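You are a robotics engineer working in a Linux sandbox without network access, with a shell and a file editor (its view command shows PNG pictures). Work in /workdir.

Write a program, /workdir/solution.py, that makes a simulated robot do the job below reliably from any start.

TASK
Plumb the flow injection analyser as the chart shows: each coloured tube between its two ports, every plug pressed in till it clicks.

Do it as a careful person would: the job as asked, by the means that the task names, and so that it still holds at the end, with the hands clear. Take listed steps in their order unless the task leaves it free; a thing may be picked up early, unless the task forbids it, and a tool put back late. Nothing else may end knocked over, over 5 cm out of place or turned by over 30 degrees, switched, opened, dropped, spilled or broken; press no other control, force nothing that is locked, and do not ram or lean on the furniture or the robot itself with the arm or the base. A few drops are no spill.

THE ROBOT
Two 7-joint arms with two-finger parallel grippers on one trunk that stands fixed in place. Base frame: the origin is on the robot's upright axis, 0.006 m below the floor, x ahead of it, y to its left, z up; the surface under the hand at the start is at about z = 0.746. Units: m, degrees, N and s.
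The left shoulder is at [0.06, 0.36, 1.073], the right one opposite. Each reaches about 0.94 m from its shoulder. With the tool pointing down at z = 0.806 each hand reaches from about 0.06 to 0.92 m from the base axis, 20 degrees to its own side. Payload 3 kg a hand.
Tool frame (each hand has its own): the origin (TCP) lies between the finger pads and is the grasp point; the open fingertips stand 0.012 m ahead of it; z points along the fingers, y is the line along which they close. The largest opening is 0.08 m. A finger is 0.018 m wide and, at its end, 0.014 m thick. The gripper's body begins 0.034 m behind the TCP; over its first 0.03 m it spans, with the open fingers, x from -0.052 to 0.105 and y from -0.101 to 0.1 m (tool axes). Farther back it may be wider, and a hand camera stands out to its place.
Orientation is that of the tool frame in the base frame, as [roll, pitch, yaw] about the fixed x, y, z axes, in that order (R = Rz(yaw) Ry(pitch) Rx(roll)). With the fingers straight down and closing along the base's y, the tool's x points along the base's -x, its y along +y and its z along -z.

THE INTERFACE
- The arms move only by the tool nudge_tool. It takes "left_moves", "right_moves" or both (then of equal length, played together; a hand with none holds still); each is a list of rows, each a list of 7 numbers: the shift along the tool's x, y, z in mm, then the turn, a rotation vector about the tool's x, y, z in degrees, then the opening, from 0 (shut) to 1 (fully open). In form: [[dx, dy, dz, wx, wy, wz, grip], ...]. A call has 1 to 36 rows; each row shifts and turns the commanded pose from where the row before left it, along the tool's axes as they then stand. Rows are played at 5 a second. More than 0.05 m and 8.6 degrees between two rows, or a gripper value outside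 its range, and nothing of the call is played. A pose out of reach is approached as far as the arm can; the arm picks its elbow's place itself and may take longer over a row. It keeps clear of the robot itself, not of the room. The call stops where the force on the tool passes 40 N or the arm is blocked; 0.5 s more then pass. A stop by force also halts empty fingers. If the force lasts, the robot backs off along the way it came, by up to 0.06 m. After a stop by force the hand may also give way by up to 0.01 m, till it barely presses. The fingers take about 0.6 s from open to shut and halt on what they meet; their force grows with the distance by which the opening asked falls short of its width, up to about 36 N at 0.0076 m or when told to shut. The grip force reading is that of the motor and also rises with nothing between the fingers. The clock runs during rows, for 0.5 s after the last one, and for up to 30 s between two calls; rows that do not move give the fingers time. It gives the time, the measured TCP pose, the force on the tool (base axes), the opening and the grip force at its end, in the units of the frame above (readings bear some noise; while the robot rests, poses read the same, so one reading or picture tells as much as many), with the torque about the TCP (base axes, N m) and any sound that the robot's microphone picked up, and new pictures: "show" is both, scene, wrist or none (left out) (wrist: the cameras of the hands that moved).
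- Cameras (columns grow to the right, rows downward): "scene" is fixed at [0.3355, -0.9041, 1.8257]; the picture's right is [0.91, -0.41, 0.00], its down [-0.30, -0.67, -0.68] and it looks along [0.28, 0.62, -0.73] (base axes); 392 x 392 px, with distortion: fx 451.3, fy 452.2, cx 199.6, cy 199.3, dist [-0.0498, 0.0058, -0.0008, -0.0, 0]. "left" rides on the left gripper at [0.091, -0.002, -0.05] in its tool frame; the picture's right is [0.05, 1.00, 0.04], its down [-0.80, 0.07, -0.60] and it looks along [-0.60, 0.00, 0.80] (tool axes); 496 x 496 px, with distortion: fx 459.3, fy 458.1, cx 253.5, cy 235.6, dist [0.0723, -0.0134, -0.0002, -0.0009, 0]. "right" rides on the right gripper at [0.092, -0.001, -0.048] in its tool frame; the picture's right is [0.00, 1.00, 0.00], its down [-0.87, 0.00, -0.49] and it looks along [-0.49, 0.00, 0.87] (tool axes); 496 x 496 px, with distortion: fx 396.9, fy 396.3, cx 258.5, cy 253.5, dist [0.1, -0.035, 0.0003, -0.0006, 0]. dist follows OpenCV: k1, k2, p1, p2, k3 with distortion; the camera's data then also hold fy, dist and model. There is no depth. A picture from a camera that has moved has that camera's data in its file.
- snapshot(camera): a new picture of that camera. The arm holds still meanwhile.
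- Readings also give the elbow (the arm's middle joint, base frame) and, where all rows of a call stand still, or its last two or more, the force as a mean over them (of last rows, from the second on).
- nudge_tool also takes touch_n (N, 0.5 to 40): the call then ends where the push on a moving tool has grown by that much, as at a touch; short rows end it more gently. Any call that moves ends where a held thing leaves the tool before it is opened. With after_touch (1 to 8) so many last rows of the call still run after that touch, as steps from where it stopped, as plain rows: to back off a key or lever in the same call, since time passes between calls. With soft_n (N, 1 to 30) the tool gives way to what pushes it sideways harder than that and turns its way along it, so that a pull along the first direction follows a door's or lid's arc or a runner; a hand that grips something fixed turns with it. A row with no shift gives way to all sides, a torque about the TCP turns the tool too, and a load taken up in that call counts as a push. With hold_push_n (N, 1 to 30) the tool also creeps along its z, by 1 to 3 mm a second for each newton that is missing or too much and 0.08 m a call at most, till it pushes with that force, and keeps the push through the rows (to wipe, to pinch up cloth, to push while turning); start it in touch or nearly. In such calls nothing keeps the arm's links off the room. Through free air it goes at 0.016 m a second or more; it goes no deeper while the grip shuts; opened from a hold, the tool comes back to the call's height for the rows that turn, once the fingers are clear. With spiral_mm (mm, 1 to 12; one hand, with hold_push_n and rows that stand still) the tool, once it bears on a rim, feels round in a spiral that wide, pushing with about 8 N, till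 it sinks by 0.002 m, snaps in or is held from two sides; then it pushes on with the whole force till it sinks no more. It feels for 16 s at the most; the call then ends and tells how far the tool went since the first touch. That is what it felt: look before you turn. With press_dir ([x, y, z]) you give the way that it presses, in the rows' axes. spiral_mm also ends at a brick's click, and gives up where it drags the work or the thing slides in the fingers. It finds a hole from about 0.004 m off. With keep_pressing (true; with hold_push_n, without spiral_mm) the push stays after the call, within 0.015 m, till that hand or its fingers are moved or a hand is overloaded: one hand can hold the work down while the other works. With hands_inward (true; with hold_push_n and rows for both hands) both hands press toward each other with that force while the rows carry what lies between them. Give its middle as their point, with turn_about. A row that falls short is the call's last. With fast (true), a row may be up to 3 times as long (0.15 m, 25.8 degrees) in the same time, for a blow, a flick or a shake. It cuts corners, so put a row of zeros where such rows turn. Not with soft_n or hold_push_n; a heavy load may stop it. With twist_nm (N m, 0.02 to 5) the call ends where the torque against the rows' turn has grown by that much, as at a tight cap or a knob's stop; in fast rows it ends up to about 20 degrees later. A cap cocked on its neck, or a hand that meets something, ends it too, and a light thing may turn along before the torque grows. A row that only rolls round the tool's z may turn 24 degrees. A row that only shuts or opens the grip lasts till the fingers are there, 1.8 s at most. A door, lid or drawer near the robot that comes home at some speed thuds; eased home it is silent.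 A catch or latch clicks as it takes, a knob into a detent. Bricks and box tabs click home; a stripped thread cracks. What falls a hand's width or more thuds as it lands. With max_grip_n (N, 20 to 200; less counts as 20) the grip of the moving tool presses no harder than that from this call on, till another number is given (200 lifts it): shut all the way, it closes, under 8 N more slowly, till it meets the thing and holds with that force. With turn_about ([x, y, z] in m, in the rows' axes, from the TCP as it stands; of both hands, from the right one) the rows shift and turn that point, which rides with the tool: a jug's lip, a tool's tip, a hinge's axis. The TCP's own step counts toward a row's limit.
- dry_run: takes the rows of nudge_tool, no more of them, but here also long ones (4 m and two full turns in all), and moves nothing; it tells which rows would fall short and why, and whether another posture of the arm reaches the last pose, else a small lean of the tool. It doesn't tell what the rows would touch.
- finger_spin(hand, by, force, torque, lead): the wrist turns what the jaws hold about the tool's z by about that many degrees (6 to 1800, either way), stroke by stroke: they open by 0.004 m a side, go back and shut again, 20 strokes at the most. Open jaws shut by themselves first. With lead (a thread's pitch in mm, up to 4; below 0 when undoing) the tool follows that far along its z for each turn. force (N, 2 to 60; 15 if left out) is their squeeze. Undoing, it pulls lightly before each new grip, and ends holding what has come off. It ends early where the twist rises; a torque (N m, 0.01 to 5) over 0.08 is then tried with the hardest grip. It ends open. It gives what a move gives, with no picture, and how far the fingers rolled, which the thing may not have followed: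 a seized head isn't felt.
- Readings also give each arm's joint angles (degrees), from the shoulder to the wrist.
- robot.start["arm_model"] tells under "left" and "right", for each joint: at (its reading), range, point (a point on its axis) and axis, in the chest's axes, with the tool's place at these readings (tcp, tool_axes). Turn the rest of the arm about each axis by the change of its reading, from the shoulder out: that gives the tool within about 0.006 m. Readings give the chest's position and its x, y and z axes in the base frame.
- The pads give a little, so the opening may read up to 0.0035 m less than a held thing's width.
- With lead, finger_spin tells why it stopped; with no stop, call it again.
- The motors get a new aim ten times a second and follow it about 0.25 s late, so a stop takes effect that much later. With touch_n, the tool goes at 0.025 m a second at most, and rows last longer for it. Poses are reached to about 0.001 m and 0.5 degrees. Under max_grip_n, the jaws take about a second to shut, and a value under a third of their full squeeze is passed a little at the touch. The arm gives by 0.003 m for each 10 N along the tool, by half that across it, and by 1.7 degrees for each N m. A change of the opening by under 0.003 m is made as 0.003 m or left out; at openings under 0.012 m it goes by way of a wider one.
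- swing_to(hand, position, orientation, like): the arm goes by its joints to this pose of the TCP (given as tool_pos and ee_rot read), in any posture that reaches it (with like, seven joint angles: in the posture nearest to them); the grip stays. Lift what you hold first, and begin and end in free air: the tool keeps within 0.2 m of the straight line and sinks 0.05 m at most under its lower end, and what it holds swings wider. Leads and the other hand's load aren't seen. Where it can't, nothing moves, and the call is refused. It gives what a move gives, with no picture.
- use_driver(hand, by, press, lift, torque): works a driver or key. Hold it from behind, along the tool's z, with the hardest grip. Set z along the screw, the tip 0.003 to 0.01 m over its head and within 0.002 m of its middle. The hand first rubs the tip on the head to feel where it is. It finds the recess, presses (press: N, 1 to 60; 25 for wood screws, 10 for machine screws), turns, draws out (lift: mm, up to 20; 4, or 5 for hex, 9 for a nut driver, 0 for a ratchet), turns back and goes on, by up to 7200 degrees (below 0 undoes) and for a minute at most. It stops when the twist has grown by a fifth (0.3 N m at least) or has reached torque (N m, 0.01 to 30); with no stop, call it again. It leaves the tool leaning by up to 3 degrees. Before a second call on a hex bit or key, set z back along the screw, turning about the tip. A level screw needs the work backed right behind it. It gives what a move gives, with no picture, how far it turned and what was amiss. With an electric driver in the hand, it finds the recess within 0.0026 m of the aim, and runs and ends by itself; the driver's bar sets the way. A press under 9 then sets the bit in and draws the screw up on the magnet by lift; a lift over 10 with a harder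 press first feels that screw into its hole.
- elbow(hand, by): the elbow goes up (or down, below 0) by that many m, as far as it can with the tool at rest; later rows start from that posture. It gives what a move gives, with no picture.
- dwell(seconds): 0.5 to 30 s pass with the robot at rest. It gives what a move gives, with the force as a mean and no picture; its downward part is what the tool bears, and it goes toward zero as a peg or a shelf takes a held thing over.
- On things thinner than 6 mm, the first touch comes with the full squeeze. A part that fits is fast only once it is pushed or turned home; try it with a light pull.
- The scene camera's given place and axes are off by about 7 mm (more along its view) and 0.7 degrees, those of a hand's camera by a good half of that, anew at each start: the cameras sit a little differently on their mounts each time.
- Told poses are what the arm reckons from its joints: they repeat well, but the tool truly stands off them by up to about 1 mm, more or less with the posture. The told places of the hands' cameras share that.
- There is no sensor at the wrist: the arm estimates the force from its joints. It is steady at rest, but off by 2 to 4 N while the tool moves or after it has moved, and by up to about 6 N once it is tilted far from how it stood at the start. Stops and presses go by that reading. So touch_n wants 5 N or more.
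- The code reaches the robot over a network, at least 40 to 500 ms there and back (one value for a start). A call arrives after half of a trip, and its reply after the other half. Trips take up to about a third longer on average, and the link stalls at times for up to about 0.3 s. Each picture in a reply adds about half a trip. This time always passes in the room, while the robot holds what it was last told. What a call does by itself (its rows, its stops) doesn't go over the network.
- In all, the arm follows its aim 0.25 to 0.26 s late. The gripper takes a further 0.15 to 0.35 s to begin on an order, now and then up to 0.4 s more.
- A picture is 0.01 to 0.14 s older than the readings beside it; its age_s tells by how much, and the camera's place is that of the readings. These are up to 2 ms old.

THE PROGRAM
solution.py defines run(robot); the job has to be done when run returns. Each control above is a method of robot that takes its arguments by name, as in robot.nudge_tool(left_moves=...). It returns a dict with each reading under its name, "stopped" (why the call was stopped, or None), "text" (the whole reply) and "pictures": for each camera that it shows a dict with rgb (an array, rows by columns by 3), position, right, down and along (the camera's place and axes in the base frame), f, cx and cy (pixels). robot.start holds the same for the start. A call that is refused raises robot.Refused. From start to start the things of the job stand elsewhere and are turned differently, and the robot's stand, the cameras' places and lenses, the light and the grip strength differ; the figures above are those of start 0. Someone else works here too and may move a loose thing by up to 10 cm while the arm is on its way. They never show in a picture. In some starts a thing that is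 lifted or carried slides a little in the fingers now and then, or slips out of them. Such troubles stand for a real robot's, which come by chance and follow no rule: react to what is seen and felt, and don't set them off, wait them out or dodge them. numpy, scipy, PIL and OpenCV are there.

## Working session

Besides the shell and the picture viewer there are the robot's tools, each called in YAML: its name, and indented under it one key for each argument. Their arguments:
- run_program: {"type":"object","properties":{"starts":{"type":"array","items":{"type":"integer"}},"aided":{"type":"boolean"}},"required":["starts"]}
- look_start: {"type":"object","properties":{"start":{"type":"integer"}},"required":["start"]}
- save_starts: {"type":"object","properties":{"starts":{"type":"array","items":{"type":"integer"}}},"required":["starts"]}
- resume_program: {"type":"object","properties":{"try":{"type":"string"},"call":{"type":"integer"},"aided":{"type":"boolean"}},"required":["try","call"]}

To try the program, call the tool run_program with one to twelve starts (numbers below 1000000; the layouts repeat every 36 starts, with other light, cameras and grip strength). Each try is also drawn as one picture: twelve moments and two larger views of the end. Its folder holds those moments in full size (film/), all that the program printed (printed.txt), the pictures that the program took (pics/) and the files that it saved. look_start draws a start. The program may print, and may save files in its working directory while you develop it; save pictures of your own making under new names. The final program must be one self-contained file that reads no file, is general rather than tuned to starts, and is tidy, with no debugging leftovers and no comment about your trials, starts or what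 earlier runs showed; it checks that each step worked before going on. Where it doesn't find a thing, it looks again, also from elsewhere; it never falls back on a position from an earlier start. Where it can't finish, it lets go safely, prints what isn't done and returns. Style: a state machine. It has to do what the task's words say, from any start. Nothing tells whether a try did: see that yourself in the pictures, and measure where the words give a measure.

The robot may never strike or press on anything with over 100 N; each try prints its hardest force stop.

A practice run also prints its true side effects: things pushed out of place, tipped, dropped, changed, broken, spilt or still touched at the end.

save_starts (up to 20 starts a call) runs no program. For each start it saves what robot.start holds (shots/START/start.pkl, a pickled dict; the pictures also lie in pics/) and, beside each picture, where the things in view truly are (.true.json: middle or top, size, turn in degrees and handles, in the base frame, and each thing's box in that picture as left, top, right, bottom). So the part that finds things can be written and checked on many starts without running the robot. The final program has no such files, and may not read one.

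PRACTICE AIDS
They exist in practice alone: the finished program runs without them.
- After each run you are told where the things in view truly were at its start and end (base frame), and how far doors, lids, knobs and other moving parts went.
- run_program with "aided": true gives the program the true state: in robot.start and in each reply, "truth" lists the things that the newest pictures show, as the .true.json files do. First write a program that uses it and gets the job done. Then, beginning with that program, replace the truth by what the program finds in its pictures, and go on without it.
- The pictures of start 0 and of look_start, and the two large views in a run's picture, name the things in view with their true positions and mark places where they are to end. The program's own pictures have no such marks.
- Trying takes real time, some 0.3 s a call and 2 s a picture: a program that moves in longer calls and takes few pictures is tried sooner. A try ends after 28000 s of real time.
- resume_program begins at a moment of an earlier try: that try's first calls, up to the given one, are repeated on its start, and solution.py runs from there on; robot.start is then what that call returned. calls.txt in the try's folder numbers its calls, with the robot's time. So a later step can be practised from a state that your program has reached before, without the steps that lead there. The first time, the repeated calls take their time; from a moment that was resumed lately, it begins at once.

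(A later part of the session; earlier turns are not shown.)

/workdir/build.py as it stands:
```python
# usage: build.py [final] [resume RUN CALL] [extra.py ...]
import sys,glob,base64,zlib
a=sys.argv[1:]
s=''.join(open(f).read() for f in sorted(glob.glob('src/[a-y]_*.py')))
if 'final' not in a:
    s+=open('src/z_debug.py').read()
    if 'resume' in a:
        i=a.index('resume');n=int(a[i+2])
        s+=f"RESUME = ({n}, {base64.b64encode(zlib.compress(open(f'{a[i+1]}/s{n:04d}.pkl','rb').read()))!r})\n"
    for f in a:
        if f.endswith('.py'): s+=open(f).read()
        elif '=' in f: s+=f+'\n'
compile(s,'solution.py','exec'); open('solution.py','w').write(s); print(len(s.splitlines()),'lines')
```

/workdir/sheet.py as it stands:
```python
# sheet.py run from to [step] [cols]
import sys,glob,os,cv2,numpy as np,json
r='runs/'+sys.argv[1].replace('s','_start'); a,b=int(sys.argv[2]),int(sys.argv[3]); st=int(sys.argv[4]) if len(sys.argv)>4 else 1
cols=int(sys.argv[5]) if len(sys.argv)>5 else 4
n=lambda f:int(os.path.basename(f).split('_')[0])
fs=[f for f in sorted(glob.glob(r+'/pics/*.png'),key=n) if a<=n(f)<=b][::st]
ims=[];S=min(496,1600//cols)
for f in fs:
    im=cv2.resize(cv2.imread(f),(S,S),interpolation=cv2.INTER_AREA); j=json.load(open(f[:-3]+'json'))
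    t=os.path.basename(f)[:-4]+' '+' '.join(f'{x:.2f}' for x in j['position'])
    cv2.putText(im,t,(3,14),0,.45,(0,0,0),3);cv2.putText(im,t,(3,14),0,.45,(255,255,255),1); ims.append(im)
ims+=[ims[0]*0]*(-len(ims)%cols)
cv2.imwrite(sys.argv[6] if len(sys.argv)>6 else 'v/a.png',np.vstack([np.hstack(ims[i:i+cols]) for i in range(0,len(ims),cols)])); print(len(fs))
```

View /workdir/v/a.png

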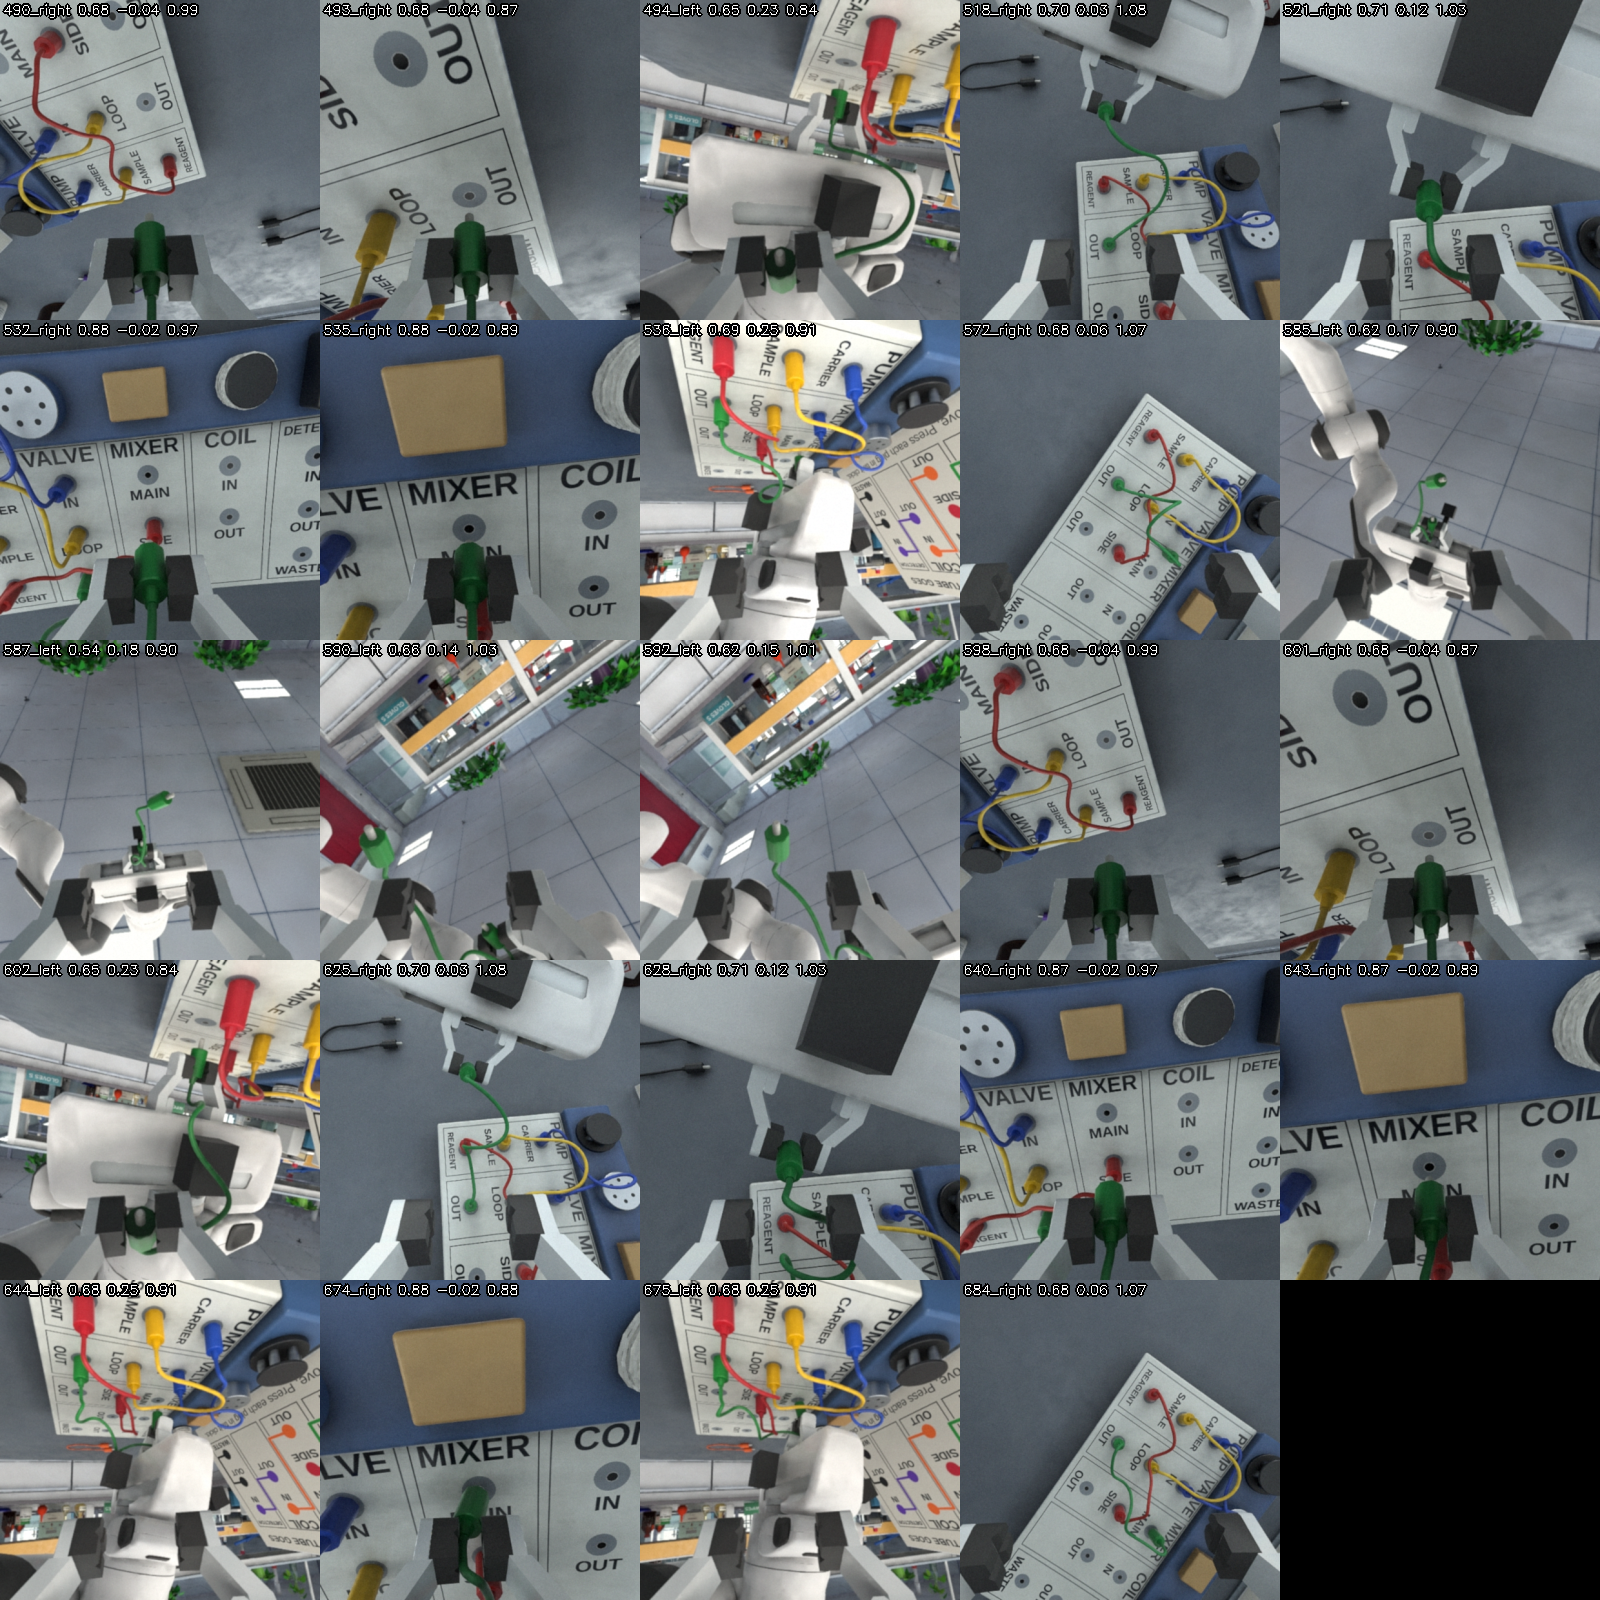

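```bash
cd /workdir && python sheet.py 029s490 1056 1117 1 4 v/b.png && python sheet.py 029s490 1230 1250 1 5 v/c.png; cat src/h_plan.py; cat src/z_debug.py
```

```text
7
5
# ---------------------------------------------------------------- the room

BACK_OF_TABLE, BOTTLE_HEIGHT = 0.85, 0.21


def analyser_parts(panel):
    parts = {
        "housing": [(-0.085, -0.18, -0.046), (0.085, 0.18, -0.004)],
        "bar": [(0.085, -0.18, -0.046), (0.145, 0.18, 0.009)],
        "modules": [(0.095, -0.17, 0.0), (0.14, 0.165, 0.036)],
        "pump": [(0.096, 0.12, 0.0), (0.137, 0.161, 0.044)],
    }
    return {name: Body.block(panel.pose, *panel.scale * np.array(box)) for name, box in parts.items()}


def find_standing(view, table, known):
    """A wall in front of the unknown things, such as bottles, that this view shows at the back of the table."""
    grid = level_grid((BACK_OF_TABLE, 1.12), (-0.8, 0.8), table, 0.004)
    broad = np.log(cv2.medianBlur(view.sample(grid).astype(np.uint8), 13) + np.float32(12))
    edges = ndimage.morphological_gradient(broad, (4, 4, 1)).max(-1) > 0.22
    unseen = ~view.shows(grid)
    for body in (*view.bodies, *known):
        unseen |= body.hides(view.eye.p, grid.reshape(-1, 3)).reshape(unseen.shape)
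    edges &= ~ndimage.maximum_filter(unseen, 9)
    patches = ndimage.label(edges)[0]
    edges &= np.bincount(patches.ravel())[patches] > 45
    strips = zip(np.array_split(grid, 80, axis=1), np.array_split(edges, 80, axis=1))
    boxes = [(strip[there].min(0) - [0.012, 0.012, 0], strip[there].max(0) + [0.08, 0.012, BOTTLE_HEIGHT])
             for strip, there in strips if there.any()]
    return Body(Pose(np.zeros(3), np.eye(3)), boxes, edges=boxes)


# ---------------------------------------------------------------- grips and plans

# A grip is the tool's pose in the plug's frame. Its slant tips the tool toward its camera.
Hold = namedtuple("Hold", "kind grip hang")
Seat = namedtuple("Seat", "port yaw slant")
Plan = namedtuple("Plan", "cost fitter helper seats")

SPREAD_APART = 12.0  # the helper's slant over the fitter's, which keeps the two hands apart
RUN_UP = 0.13  # how far behind an offered plug the fitter begins
TUBE_LENGTH = 0.215  # how far a plug hangs under the hand that holds the other
TETHER = 0.15  # how far apart a tube's plugs may be carried


def rear_grip(slant):
    """From behind, in line with the plug."""
    back = 0.0045 + 0.006 * abs(np.sin(np.radians(slant)))
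    return Pose(-back * UP, turn(EY, -slant)).backed(0.0055)


def cross_grip(along, slant, depth=0.006):
    """Across the plug, this far toward its tip, with the camera on the tip's side."""
    return Pose(along * UP, turn(EY, -90 - slant)).backed(depth)


def front_grip(slant, scale):
    return cross_grip(BODY_HALF * scale + 0.002 + 0.003 * np.sin(np.radians(slant)), slant, 0.005)


def slant_of(grip):
    """The slant of a grip across the plug."""
    return float(np.degrees(np.arctan2(-grip.R[2, 2], grip.R[2, 0])))


def outlet(hold):
    """The side, in the tool's axes, on which the tube leaves the fingers."""
    return EX if hold.grip.R[2, 0] < -0.5 else -EX


def levelled(plug):
    return Pose(plug.p, frame(plug.R[:, 2] * [1, 1, 0], UP))


class Planner:
    """Chooses the hands' poses for the steps in which they work together."""

    def __init__(self, rig, panel, plugged):
        self.rig, self.panel, self.plugged = rig, panel, plugged
        ahead = np.clip(panel.pose.p[0] - 0.18, 0.45, 0.53)
        self.clearing = np.array([ahead, 0.0, panel.table + 0.38])  # free air in front of the analyser

    def seated(self, port, yaw):
        """The pose of a plug that is home in this port."""
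        return Pose(self.panel.port(port) + UP * BODY_HALF * self.panel.scale, fingers_down(yaw))

    def seat(self, fitter, port, facing, coming=None):
        """The best way to stand over a port, with the tube leaving the hand toward `facing`.

        A turn from the yaw `coming` twists the tube, so it costs too.
        """
        options = []
        for off in range(-90, 91, 15):
            yaw = self.rig.chains[fitter].yaw(self.seated(port, facing + off))
            cost = (off / 45) ** 2 + (0.0 if coming is None else abs(yaw - coming) / 150)
            options += [(cost + abs(slant) / 6, Seat(port, yaw, slant)) for slant in (0, 8, -8, 14, -14, 20, -20)]
        return self.rig.cheapest(options, lambda seat: self.rig.strain(
            {fitter: self.seated(port, seat.yaw).then(rear_grip(seat.slant))}))

    def blindness(self, fitter, pressing, watching):
        """The cost of a helper's camera that misses the port, or is in line with the fitter's or a seated plug."""
        chains = self.rig.chains
        own, other = pressing.then(chains[fitter].camera), watching.then(chains[OTHER[fitter]].camera)
        port = pressing.p - 0.02 * UP
        in_line = np.cos(np.radians(bearing(own.p - port) - bearing(other.p - port))) ** 6
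        seen = other.into([port, port + 0.04 * UP])
        hidden = cdist(np.linspace(port, other.p, 50), self.plugged + 0.03 * UP).min(initial=1.0) < 0.015
        return 1.5 * in_line + hidden + 10 * max(0.0, np.abs(seen[:, :2] / seen[:, 2:]).max() - 0.42)

    def meeting(self, fitter, helper_grip, slant, port=None, pressing=None):
        """The best (plug, helper) poses for a handover: in the clearing, or beside the tube's first port.

        With `pressing`, the helper also waits and watches there while the fitter stands at that pose.
        """
        helper, side = OTHER[fitter], SIDE[fitter]
        options = []
        for off, tilt, roll in itertools.product((0, -20, 20, -40), (58, 48, 68), (20, 0, 35)):
            yaw = side * (90 + off)
            place = self.clearing if port is None else self.panel.port(port) - 0.1 * heading(yaw) + 0.125 * UP
            plug = Pose(place, fingers_down(yaw, -tilt - slant))
            waiting = plug.turned(UP, -side * roll).then(helper_grip)
            cost = abs(off) / 40 + abs(tilt - 58) / 20 + abs(roll - 20) / 40
            options.append((cost + (self.blindness(fitter, pressing, waiting) if pressing else 0.0), (plug, waiting)))

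        def strain(option):
            plug, waiting = option
            taking = plug.then(rear_grip(slant))
            cost = self.rig.strain({fitter: taking, helper: waiting}, fingers=False)
            if cost < np.inf:
                cost += 0.3 * self.rig.strain({fitter: taking.backed(RUN_UP)})
            if pressing and cost < np.inf:
                cost += max(self.rig.strain({fitter: pressing.shifted(UP * lift), helper: waiting})
                            for lift in (0.01, 0.07, 0.13))
            return cost

        return self.rig.cheapest(options, strain)

    def lookout(self, fitter, pressing):
        """The best pose from which the free helper watches the fitter press."""
        rig, helper = self.rig, OTHER[fitter]
        options = []
        for off, lean, distance in itertools.product(range(-60, 21, 20), (76, 66, 56), (0.21, 0.25, 0.3, 0.36)):
            pose = rig.aimed(helper, pressing.p + 0.04 * UP, SIDE[fitter] * (90 + off), lean, distance)
            cost = abs(off + 20) / 80 + (76 - lean) / 15 + 15 * (distance - 0.21)
            options.append((cost + self.blindness(fitter, pressing, pose), pose))
        return rig.cheapest(options, lambda pose: max(
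            rig.strain({fitter: pressing.shifted([0, -0.012 * SIDE[fitter], lift]), helper: pose})
            for lift in (0.02, 0.11)))

    def link(self, fitter, ports):
        """The best plan for this hand to fit a tube between these ports."""
        best, side = Plan(np.inf, fitter, OTHER[fitter], None), SIDE[fitter]
        for one, two in (ports, ports[::-1]):
            places = np.array([self.panel.port(one), self.panel.port(two)])
            if norm(places[:, :2] - self.rig.chains[fitter].points[0, :2]).max() > 0.86:
                continue
            cost_one, first = self.seat(fitter, one, -75 * side)
            cost_two, second = self.seat(fitter, two, bearing(places[0] - places[1]), 90 * side)
            if cost_one + cost_two < best.cost:
                grip = front_grip(max(second.slant, 0) + SPREAD_APART, self.panel.scale)
                pressing = self.seated(one, first.yaw).then(rear_grip(first.slant))
                cost = cost_one + cost_two + self.meeting(fitter, grip, second.slant, one, pressing)[0]
                best = min(best, best._replace(cost=cost, seats=(first, second)), key=lambda plan: plan.cost)
        return best




# ======== DEBUG ========
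import pickle, time, io, os, traceback, builtins, base64, zlib
np.set_printoptions(precision=4, suppress=True, linewidth=220)
T0 = time.time()
D = dict(calls=0, pics=0, truth=None, job=None, fits=[], steps=0)
def log(*a):
    with open('log.txt', 'a') as f: builtins.print(*a, file=f)
def print(*a):
    D['n'] = D.get('n', 0) + 1; log('!!', *a)
    if 'plumbed' in str(a[0]): builtins.print(*a, f"({D['n'] - 1} setbacks)")
class _P(pickle.Pickler):
    def persistent_id(self, o):
        if isinstance(o, type) and o in (Pose, Panel, Palette, Body, Hold, Seat, Plan, Chain, Fit, View, Witness, Rig, Planner, Stance): return o.__name__
        if o is D.get('robot'): return '_robot'
class _U(pickle.Unpickler):
    def persistent_load(self, n): return D['robot'] if n == '_robot' else globals()[n]
def dump(o, f):
    with open(f, 'wb') as h: _P(h, 4).dump(o)
_call = Rig.call
def call(self, control, **kw):
    r = _call(self, control, **kw); D['calls'] += 1; l = self.reply
    extra = [x[:260] for x in l['text'].split('\n') if not x.startswith(('left_', 'right_', 'chest', 'time')) and 'joints allow' not in x]
    hs = [h for h in HANDS if h + '_moves' in kw or kw.get('hand') == h]
    log(f"#{D['calls']} t={l['time']} [{time.time()-T0:.0f}s] {control} {max([len(kw.get(h+'_moves',[])) for h in HANDS])}", {k: v for k, v in kw.items() if 'moves' not in k} or '', extra or '')
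    if D.get('state') in ('press', 'line_up') and D['job'].plan.fitter in D['job'].holds: log('     to port', (1000 * D['job'].tip_to_port()).round(2))
    for h in hs:
        p = self.pose(h); q = self.chains[h].reach(p)
        log(f"     {h[0]} {p.p} yaw {self.chains[h].yaw(p):.0f} tilt {angle_between(p.R[:,2],-UP):.1f} F{l[h+'_ft_force']} w {l[h+'_width']} g {l[h+'_grasp_force']} q{np.round(l[h+'_joint angles']).astype(int).tolist()} dq {None if q is None else int(np.abs(np.degrees(q)-l[h+'_joint angles']).max())}")
    return r
Rig.call = call
def look(self, hand):
    r = self.robot.snapshot(camera=hand); D['calls'] += 1; D['pics'] += 1
    v = View(r["pictures"][hand], hand, self.fixes[hand], [arm_body(self.chains[e], self.joints(e), self.pose(e), self.width(e)) for e in HANDS]); v.n = D['calls']
    v.state = {k: x for k, x in self.reply.items() if k not in ('pictures', 'arm_model', 'truth', 'text')}; v.truth = r.get('truth')
    b = v.bodies; v.bodies = [Body(x.pose, x.boxes) for x in b]; dump(v, f"v{v.n:04d}.pkl"); v.bodies = b
    log(f"#{D['calls']} look {hand}")
    return v
Rig.look = look
def note(kind, ws, guess, r, **more):
    if r is None: return log('     ', kind, 'none', [w.view.n for w in ws])
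    guess = guess or r.plug
    c = D['job'].colour; tr = [t for w in ws for t in (w.view.truth or []) if t['name'].startswith(f'{c} l')]
    t = min(tr, key=lambda t: norm(t['centre'] - r.plug.p), default=None)
    log(f"     fit{len(D['fits'])} {kind} v{[w.view.n for w in ws]} {r.score:.2f} {r.scores.round(2)} d={(1000*guess.into(r.plug.p)).round(1)} lean={np.degrees(r.plug.R[:,2]@guess.R[:,:2]).round(1)} at {r.plug.p} tilt {angle_between(r.plug.R[:,2],-UP):.1f}",
        '' if t is None else f"TRUE err {(1000*(r.plug.backed(-.0015).p-t['centre'])).round(1)} tilt {t.get('tilt')}")
    D['fits'].append(dict(views=[(w.view.n, w.view.eye) for w in ws], guess=guess, fit=r, colour=c, state=D['state'], kind=kind, **more))
_fit, _locate, _hanging, _lying = fit_plug, locate, find_hanging, find_lying
def fit_plug(ws, guess, spread, seeds=1):
    r = _fit(ws, guess, spread, seeds)
    if spread is SWUNG: note('swung', ws, guess, r, spread=spread, seeds=seeds)
    return r
def locate(ws, guess, spreads, slack):
    r = _locate(ws, guess, spreads, slack); note('locate', ws, guess, r, spread=spreads, slack=slack); return r
def find_hanging(ws, top, hang):
    r = _hanging(ws, top, hang); note('hang', ws, None, r, top=top, hang=hang); return r
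def find_lying(w, *a):
    r = _lying(w, *a)
    if D['state'] == 'pick':
        for x in r: note('lying', [w], None, x)
    return r
_anchor, _track = anchor, track
def anchor(v, *a):
    e = v.eye.p; r = _anchor(v, *a); log('     anchor', r, (1000 * (v.eye.p - e)).round(2)); return r
def track(v, p, *a):
    r = _track(v, p, *a)
    if r is not p: log('     TRACK moved', (1000 * (r.pose.p - p.pose.p)).round(1), round(r.yaw - p.yaw, 2))
    return r
_play = Rig.play
def play(self, steps, **k):
    a = {h: (self.pose(h), self.joints(h)) for h in HANDS}; r = _play(self, steps, **k)
    with open('moves.pkl', 'ab') as f: _P(f, 4).dump((D['calls'], a, steps, {h: (self.pose(h), self.joints(h)) for h in HANDS}, r))
    return r
Rig.play = play
_follow = Rig.follow
def follow(self, goals, pace, **k):
    _follow(self, goals, pace, **k)
    if pace <= SLOW: log('     off', *[((1000 * (self.pose(h).p - p.p)).round(1), (1000 * (self.pose(h).backed(-.03).p - p.backed(-.03).p)).round(1)) for h, p in goals.items()])
Rig.follow = follow
_step = Job.step
def step(self, state):
    D['job'] = self; n = D['state'] = state.__name__
    if n not in ('choose',):
        log(f"== {self.colour} {n} after call {D['calls']} t={self.rig.reply['time']} holds { {h:(x.kind,(1000*x.grip.p).round(1).tolist(),round(slant_of(x.grip))) for h,x in self.holds.items()} } plan {self.plan and (round(self.plan.cost,1),self.plan.fitter,[(s.port,round(s.yaw),s.slant) for s in self.plan.seats])}")
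        rep = self.rig.reply; self.rig.reply = {k: x for k, x in rep.items() if k not in ('pictures', 'arm_model', 'truth')}
        dump((self.__dict__, n), f"s{D['calls']:04d}.pkl"); self.rig.reply = rep
        dump(D['fits'], 'fits.pkl')
    if n == 'press': log('     mouth', self.over_port(0.0).p)
    if STOP(self, n): return None
    return _step(self, state)
Job.step = step
def run(robot):
    D['robot'] = robot
    try:
        if RESUME:
            job = Job.__new__(Job); d, n = _U(io.BytesIO(zlib.decompress(base64.b64decode(RESUME[1])))).load()
            job.__dict__.update(d); job.rig.reply = robot.start; D['calls'] = RESUME[0]; D['job'] = job; D['state'] = 'x'
            state = EXPERIMENT(job) if EXPERIMENT else getattr(job, n)
            while state is not None: state = job.step(state)
        else:
            Job(robot).run()
    except Exception:
        builtins.print(traceback.format_exc()[-900:]); log(traceback.format_exc())
    dump(D['fits'], 'fits.pkl')
    log('END', time.time() - T0)
STOP = lambda job, n: False
RESUME = EXPERIMENT = None
```

View /workdir/v/b.png

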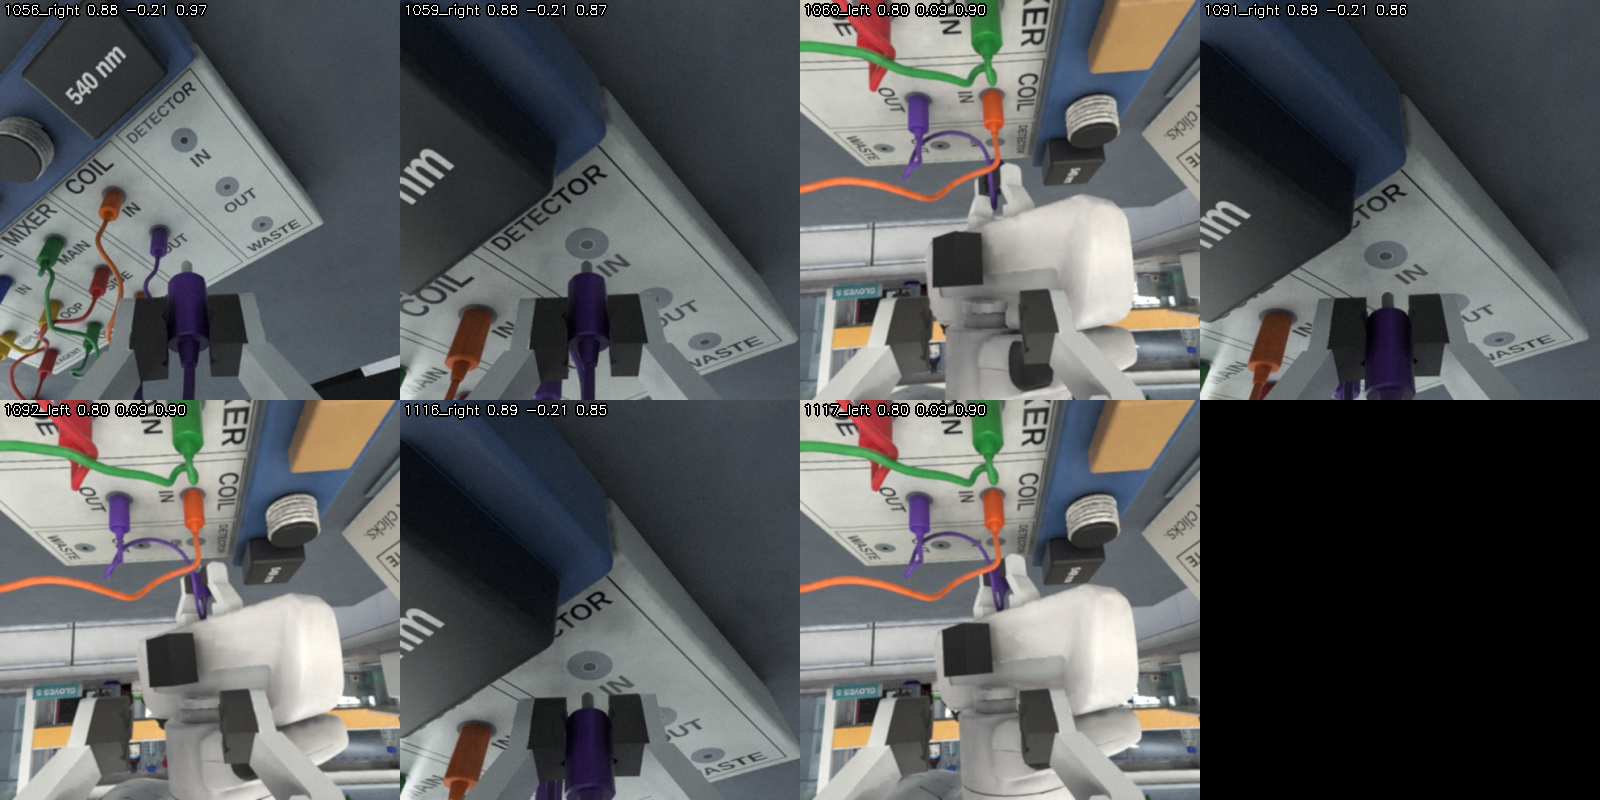

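```bash
cd /workdir; cat pr.py; cat t_press3.py; python build.py
```

```text
# pr.py RUNGLOB [from to]: one line per press
import sys,glob,re,numpy as np
lo,hi=(int(sys.argv[2]),int(sys.argv[3])) if len(sys.argv)>3 else (0,1e9)
def nums(s): return np.array([float(x) for x in re.findall(r'-?\d+\.?\d*',s)])
for run in sorted(glob.glob('runs/'+sys.argv[1]),key=lambda r:(r[:8],int(r.split('start')[1]))):
    print(run)
    B=open(run+'/log.txt').read().split('\n== ')
    for a,b,c in zip(B,B[1:],B[2:]):
        w=a.split()
        if w[1]!='line_up' or b.split()[1]!='press' or not lo<=int(w[4])<=hi: continue
        f=[l for l in a.split('\n') if ' fit' in l][-1]
        an=[nums(l)[:2].round(1).tolist() for l in a.split('\n') if 'anchor' in l]
        mouth=nums(b.split('mouth')[1].split('\n')[0])
        R=[(l[5],nums(l.split(']')[0]),nums(l.split('F[')[1].split(']')[0]),l.split('tilt ')[1].split()[0]) for l in b.split('\n') if ' yaw ' in l]
        o=(1000*(R[0][1]-mouth))
        t=f"{w[0][:3]}{w[4]} {R[0][0]} {f.split()[0]} {f.split('[')[2].split(']')[0]} d{f.split('d=')[1].split(' at')[0].replace(' lean=','')} an{an} t{R[0][3]} o({o[0]:.1f},{o[1]:.1f}) "+' '.join(f"{1000*(mouth[2]-r[1][2]):.1f}"+(f"/{r[2][2]:.0f}" if i in(3,len(R)-2) else '') for i,r in enumerate(R[:-1]) if i in (0,3,len(R)-2))+(' OK' if c.split()[1]=='release' else ' X')
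        print(re.sub(r' +',' ',t).replace(', ',',').replace('[ ','[').replace(' ]',']'))
import re,sys,glob
for d in sorted(glob.glob('runs/'+sys.argv[1]),key=lambda s:int(s.split('start')[1])):
    L=open(d+'/log.txt').read().split('\n== ')
    for b in L:
        h=b.split('\n')[0]
        if ' press ' not in h or 'snap' in b: continue
        col=h.split()[0][:3]; n=int(h.split('call ')[1].split()[0])
        seq=[]
        for c in b.split('\n#')[1:-1]:
            F=eval(re.findall(r' F(\[[^\]]*\])',c)[0]); tp=[float(x) for x in re.findall(r'to port \[([^\]]*)\]',c)[0].split()]
            seq.append((tp,F[2]))
        print(d[14:],col,n,' '.join(f"{a[2]:.1f}/{f:.0f}" for a,f in seq),seq[-1][0][:2])
2261 lines
```

run_program:
  starts: [490,58,94,130]
  aided: true

```text
start 490: the program ran to its end; ended at 1613 s after 1007 calls; force stops 0; side effects: none; picture: runs/030_start490/film.png
truly, at the start (base frame, m): blue tube middle [0.801, -0.319, 0.735]; blue luer plug middle [0.845, -0.261, 0.739], turned -56.0 degrees; blue luer plug middle [0.871, -0.301, 0.739], turned -56.0 degrees; yellow tube middle [0.682, -0.293, 0.735]; yellow luer plug middle [0.736, -0.244, 0.739], turned -68.0 degrees; yellow luer plug middle [0.754, -0.289, 0.739], turned -68.0 degrees; red tube middle [0.854, 0.296, 0.735]; red luer plug middle [0.926, 0.292, 0.739], turned -113.0 degrees; red luer plug middle [0.907, 0.248, 0.739], turned -113.0 degrees; green tube middle [0.571, 0.219, 0.735]; green luer plug middle [0.623, 0.269, 0.739], turned -66.0 degrees; green luer plug middle [0.643, 0.226, 0.739], turned -66.0 degrees; orange tube middle [0.751, -0.442, 0.735]; orange luer plug middle [0.805, -0.394, 0.739], turned -68.0 degrees; orange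 luer plug middle [0.823, -0.439, 0.739], turned -68.0 degrees; purple tube middle [0.856, 0.41, 0.735]
truly, at the end (base frame, m): blue tube middle [0.822, 0.073, 0.822]; blue luer plug middle [0.794, 0.117, 0.786], turned 135.0 degrees; blue luer plug middle [0.798, 0.05, 0.786], turned 45.0 degrees; yellow tube middle [0.783, 0.08, 0.821]; yellow luer plug middle [0.75, 0.046, 0.786], turned 150.0 degrees; yellow luer plug middle [0.745, 0.114, 0.786], turned 41.0 degrees; red tube middle [0.716, 0.056, 0.814]; red luer plug middle [0.697, 0.111, 0.786], turned -27.0 degrees; red luer plug middle [0.754, -0.021, 0.786], turned 171.0 degrees; green tube middle [0.754, 0.018, 0.834]; green luer plug middle [0.702, 0.043, 0.787], turned 144.0 degrees; green luer plug middle [0.803, -0.018, 0.786], turned -113.0 degrees; orange tube middle [0.748, -0.064, 0.816]; orange luer plug middle [0.807, -0.086, 0.786], turned -154.0 degrees; orange luer plug middle [0.706, -0.025, 0.786], turned 176.0 degrees; purple tube middle [0.778, -0.112, 0.806]
all tubes are plumbed (3 setbacks)

start 58: the program ran to its end; ended at 1460 s after 916 calls; force stops 0; side effects: none; picture: runs/030_start58/film.png
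truly, at the start (base frame, m): blue tube middle [0.801, -0.319, 0.735]; blue luer plug middle [0.845, -0.261, 0.739], turned -56.0 degrees; blue luer plug middle [0.871, -0.301, 0.739], turned -56.0 degrees; yellow tube middle [0.682, -0.293, 0.735]; yellow luer plug middle [0.736, -0.244, 0.739], turned -68.0 degrees; yellow luer plug middle [0.754, -0.289, 0.739], turned -68.0 degrees; red tube middle [0.854, 0.296, 0.735]; red luer plug middle [0.926, 0.292, 0.739], turned -113.0 degrees; red luer plug middle [0.907, 0.248, 0.739], turned -113.0 degrees; green tube middle [0.571, 0.219, 0.735]; green luer plug middle [0.623, 0.269, 0.739], turned -66.0 degrees; green luer plug middle [0.643, 0.226, 0.739], turned -66.0 degrees; orange tube middle [0.751, -0.442, 0.735]; orange luer plug middle [0.805, -0.394, 0.739], turned -68.0 degrees; orange luer plug middle [0.823, -0.439, 0.739], turned -68.0 degrees; purple tube middle [0.856, 0.41, 0.735]
truly, at the end (base frame, m): blue tube middle [0.824, 0.078, 0.822]; blue luer plug middle [0.794, 0.117, 0.786], turned 137.0 degrees; blue luer plug middle [0.798, 0.05, 0.787], turned 56.0 degrees; yellow tube middle [0.783, 0.077, 0.822]; yellow luer plug middle [0.75, 0.046, 0.786], turned 139.0 degrees; yellow luer plug middle [0.745, 0.114, 0.786], turned 39.0 degrees; red tube middle [0.737, 0.048, 0.824]; red luer plug middle [0.697, 0.111, 0.787], turned -51.0 degrees; red luer plug middle [0.754, -0.021, 0.786], turned 127.0 degrees; green tube middle [0.753, 0.017, 0.833]; green luer plug middle [0.701, 0.043, 0.786], turned 144.0 degrees; green luer plug middle [0.803, -0.018, 0.786], turned -113.0 degrees; orange tube middle [0.771, -0.042, 0.829]; orange luer plug middle [0.807, -0.086, 0.786], turned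 162.0 degrees; orange luer plug middle [0.706, -0.025, 0.786], turned 160.0 degrees; purple tube middle [0.783, -0.107, 0.834]
all tubes are plumbed (4 setbacks)

start 94: the program ran to its end; ended at 1530 s after 901 calls; force stops 0; side effects: none; picture: runs/030_start94/film.png
truly, at the start (base frame, m): blue tube middle [0.801, -0.319, 0.735]; blue luer plug middle [0.845, -0.261, 0.739], turned -56.0 degrees; blue luer plug middle [0.871, -0.301, 0.739], turned -56.0 degrees; yellow tube middle [0.682, -0.293, 0.735]; yellow luer plug middle [0.736, -0.244, 0.739], turned -68.0 degrees; yellow luer plug middle [0.754, -0.289, 0.739], turned -68.0 degrees; red tube middle [0.854, 0.296, 0.735]; red luer plug middle [0.926, 0.292, 0.739], turned -113.0 degrees; red luer plug middle [0.907, 0.248, 0.739], turned -113.0 degrees; green tube middle [0.571, 0.219, 0.735]; green luer plug middle [0.623, 0.269, 0.739], turned -66.0 degrees; green luer plug middle [0.643, 0.226, 0.739], turned -66.0 degrees; orange tube middle [0.751, -0.442, 0.735]; orange luer plug middle [0.805, -0.394, 0.739], turned -68.0 degrees; orange luer plug middle [0.823, -0.439, 0.739], turned -68.0 degrees; purple tube middle [0.856, 0.41, 0.735]
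truly, at the end (base frame, m): blue tube middle [0.819, 0.07, 0.825]; blue luer plug middle [0.794, 0.117, 0.786], turned 107.0 degrees; blue luer plug middle [0.798, 0.05, 0.786], turned 61.0 degrees; yellow tube middle [0.782, 0.078, 0.824]; yellow luer plug middle [0.75, 0.046, 0.787], turned 144.0 degrees; yellow luer plug middle [0.745, 0.114, 0.787], turned 34.0 degrees; red tube middle [0.737, 0.048, 0.824]; red luer plug middle [0.697, 0.111, 0.786], turned -58.0 degrees; red luer plug middle [0.754, -0.021, 0.786], turned 127.0 degrees; green tube middle [0.754, 0.017, 0.834]; green luer plug middle [0.702, 0.043, 0.787], turned 144.0 degrees; green luer plug middle [0.803, -0.018, 0.786], turned -108.0 degrees; orange tube middle [0.751, -0.062, 0.821]; orange luer plug middle [0.807, -0.086, 0.786], turned 175.0 degrees; orange luer plug middle [0.706, -0.025, 0.786], turned 178.0 degrees; purple tube middle [0.781, -0.11, 0.805]
all tubes are plumbed (0 setbacks)

start 130: the program ran to its end; ended at 1471 s after 880 calls; force stops 0; side effects: none; picture: runs/030_start130/film.png
truly, at the start (base frame, m): blue tube middle [0.801, -0.319, 0.735]; blue luer plug middle [0.845, -0.261, 0.739], turned -56.0 degrees; blue luer plug middle [0.871, -0.301, 0.739], turned -56.0 degrees; yellow tube middle [0.682, -0.293, 0.735]; yellow luer plug middle [0.736, -0.244, 0.739], turned -68.0 degrees; yellow luer plug middle [0.754, -0.289, 0.739], turned -68.0 degrees; red tube middle [0.854, 0.296, 0.735]; red luer plug middle [0.926, 0.292, 0.739], turned -113.0 degrees; red luer plug middle [0.907, 0.248, 0.739], turned -113.0 degrees; green tube middle [0.571, 0.219, 0.735]; green luer plug middle [0.623, 0.269, 0.739], turned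 -66.0 degrees; green luer plug middle [0.643, 0.226, 0.739], turned -66.0 degrees; orange tube middle [0.751, -0.442, 0.735]; orange luer plug middle [0.805, -0.394, 0.739], turned -68.0 degrees; orange luer plug middle [0.823, -0.439, 0.739], turned -68.0 degrees; purple tube middle [0.856, 0.41, 0.735]
truly, at the end (base frame, m): blue tube middle [0.815, 0.067, 0.826]; blue luer plug middle [0.794, 0.117, 0.786], turned 121.0 degrees; blue luer plug middle [0.798, 0.05, 0.786], turned 43.0 degrees; yellow tube middle [0.782, 0.08, 0.824]; yellow luer plug middle [0.75, 0.046, 0.786], turned 153.0 degrees; yellow luer plug middle [0.745, 0.114, 0.786], turned 39.0 degrees; red tube middle [0.736, 0.05, 0.823]; red luer plug middle [0.697, 0.111, 0.787], turned -49.0 degrees; red luer plug middle [0.754, -0.021, 0.786], turned 126.0 degrees; green tube middle [0.753, 0.017, 0.833]; green luer plug middle [0.701, 0.043, 0.786], turned 144.0 degrees; green luer plug middle [0.803, -0.018, 0.787], turned -113.0 degrees; orange tube middle [0.757, -0.052, 0.834]; orange luer plug middle [0.807, -0.086, 0.786], turned 156.0 degrees; orange luer plug middle [0.706, -0.025, 0.787], turned 176.0 degrees; purple tube middle [0.782, -0.109, 0.806]
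all tubes are plumbed (0 setbacks)
```

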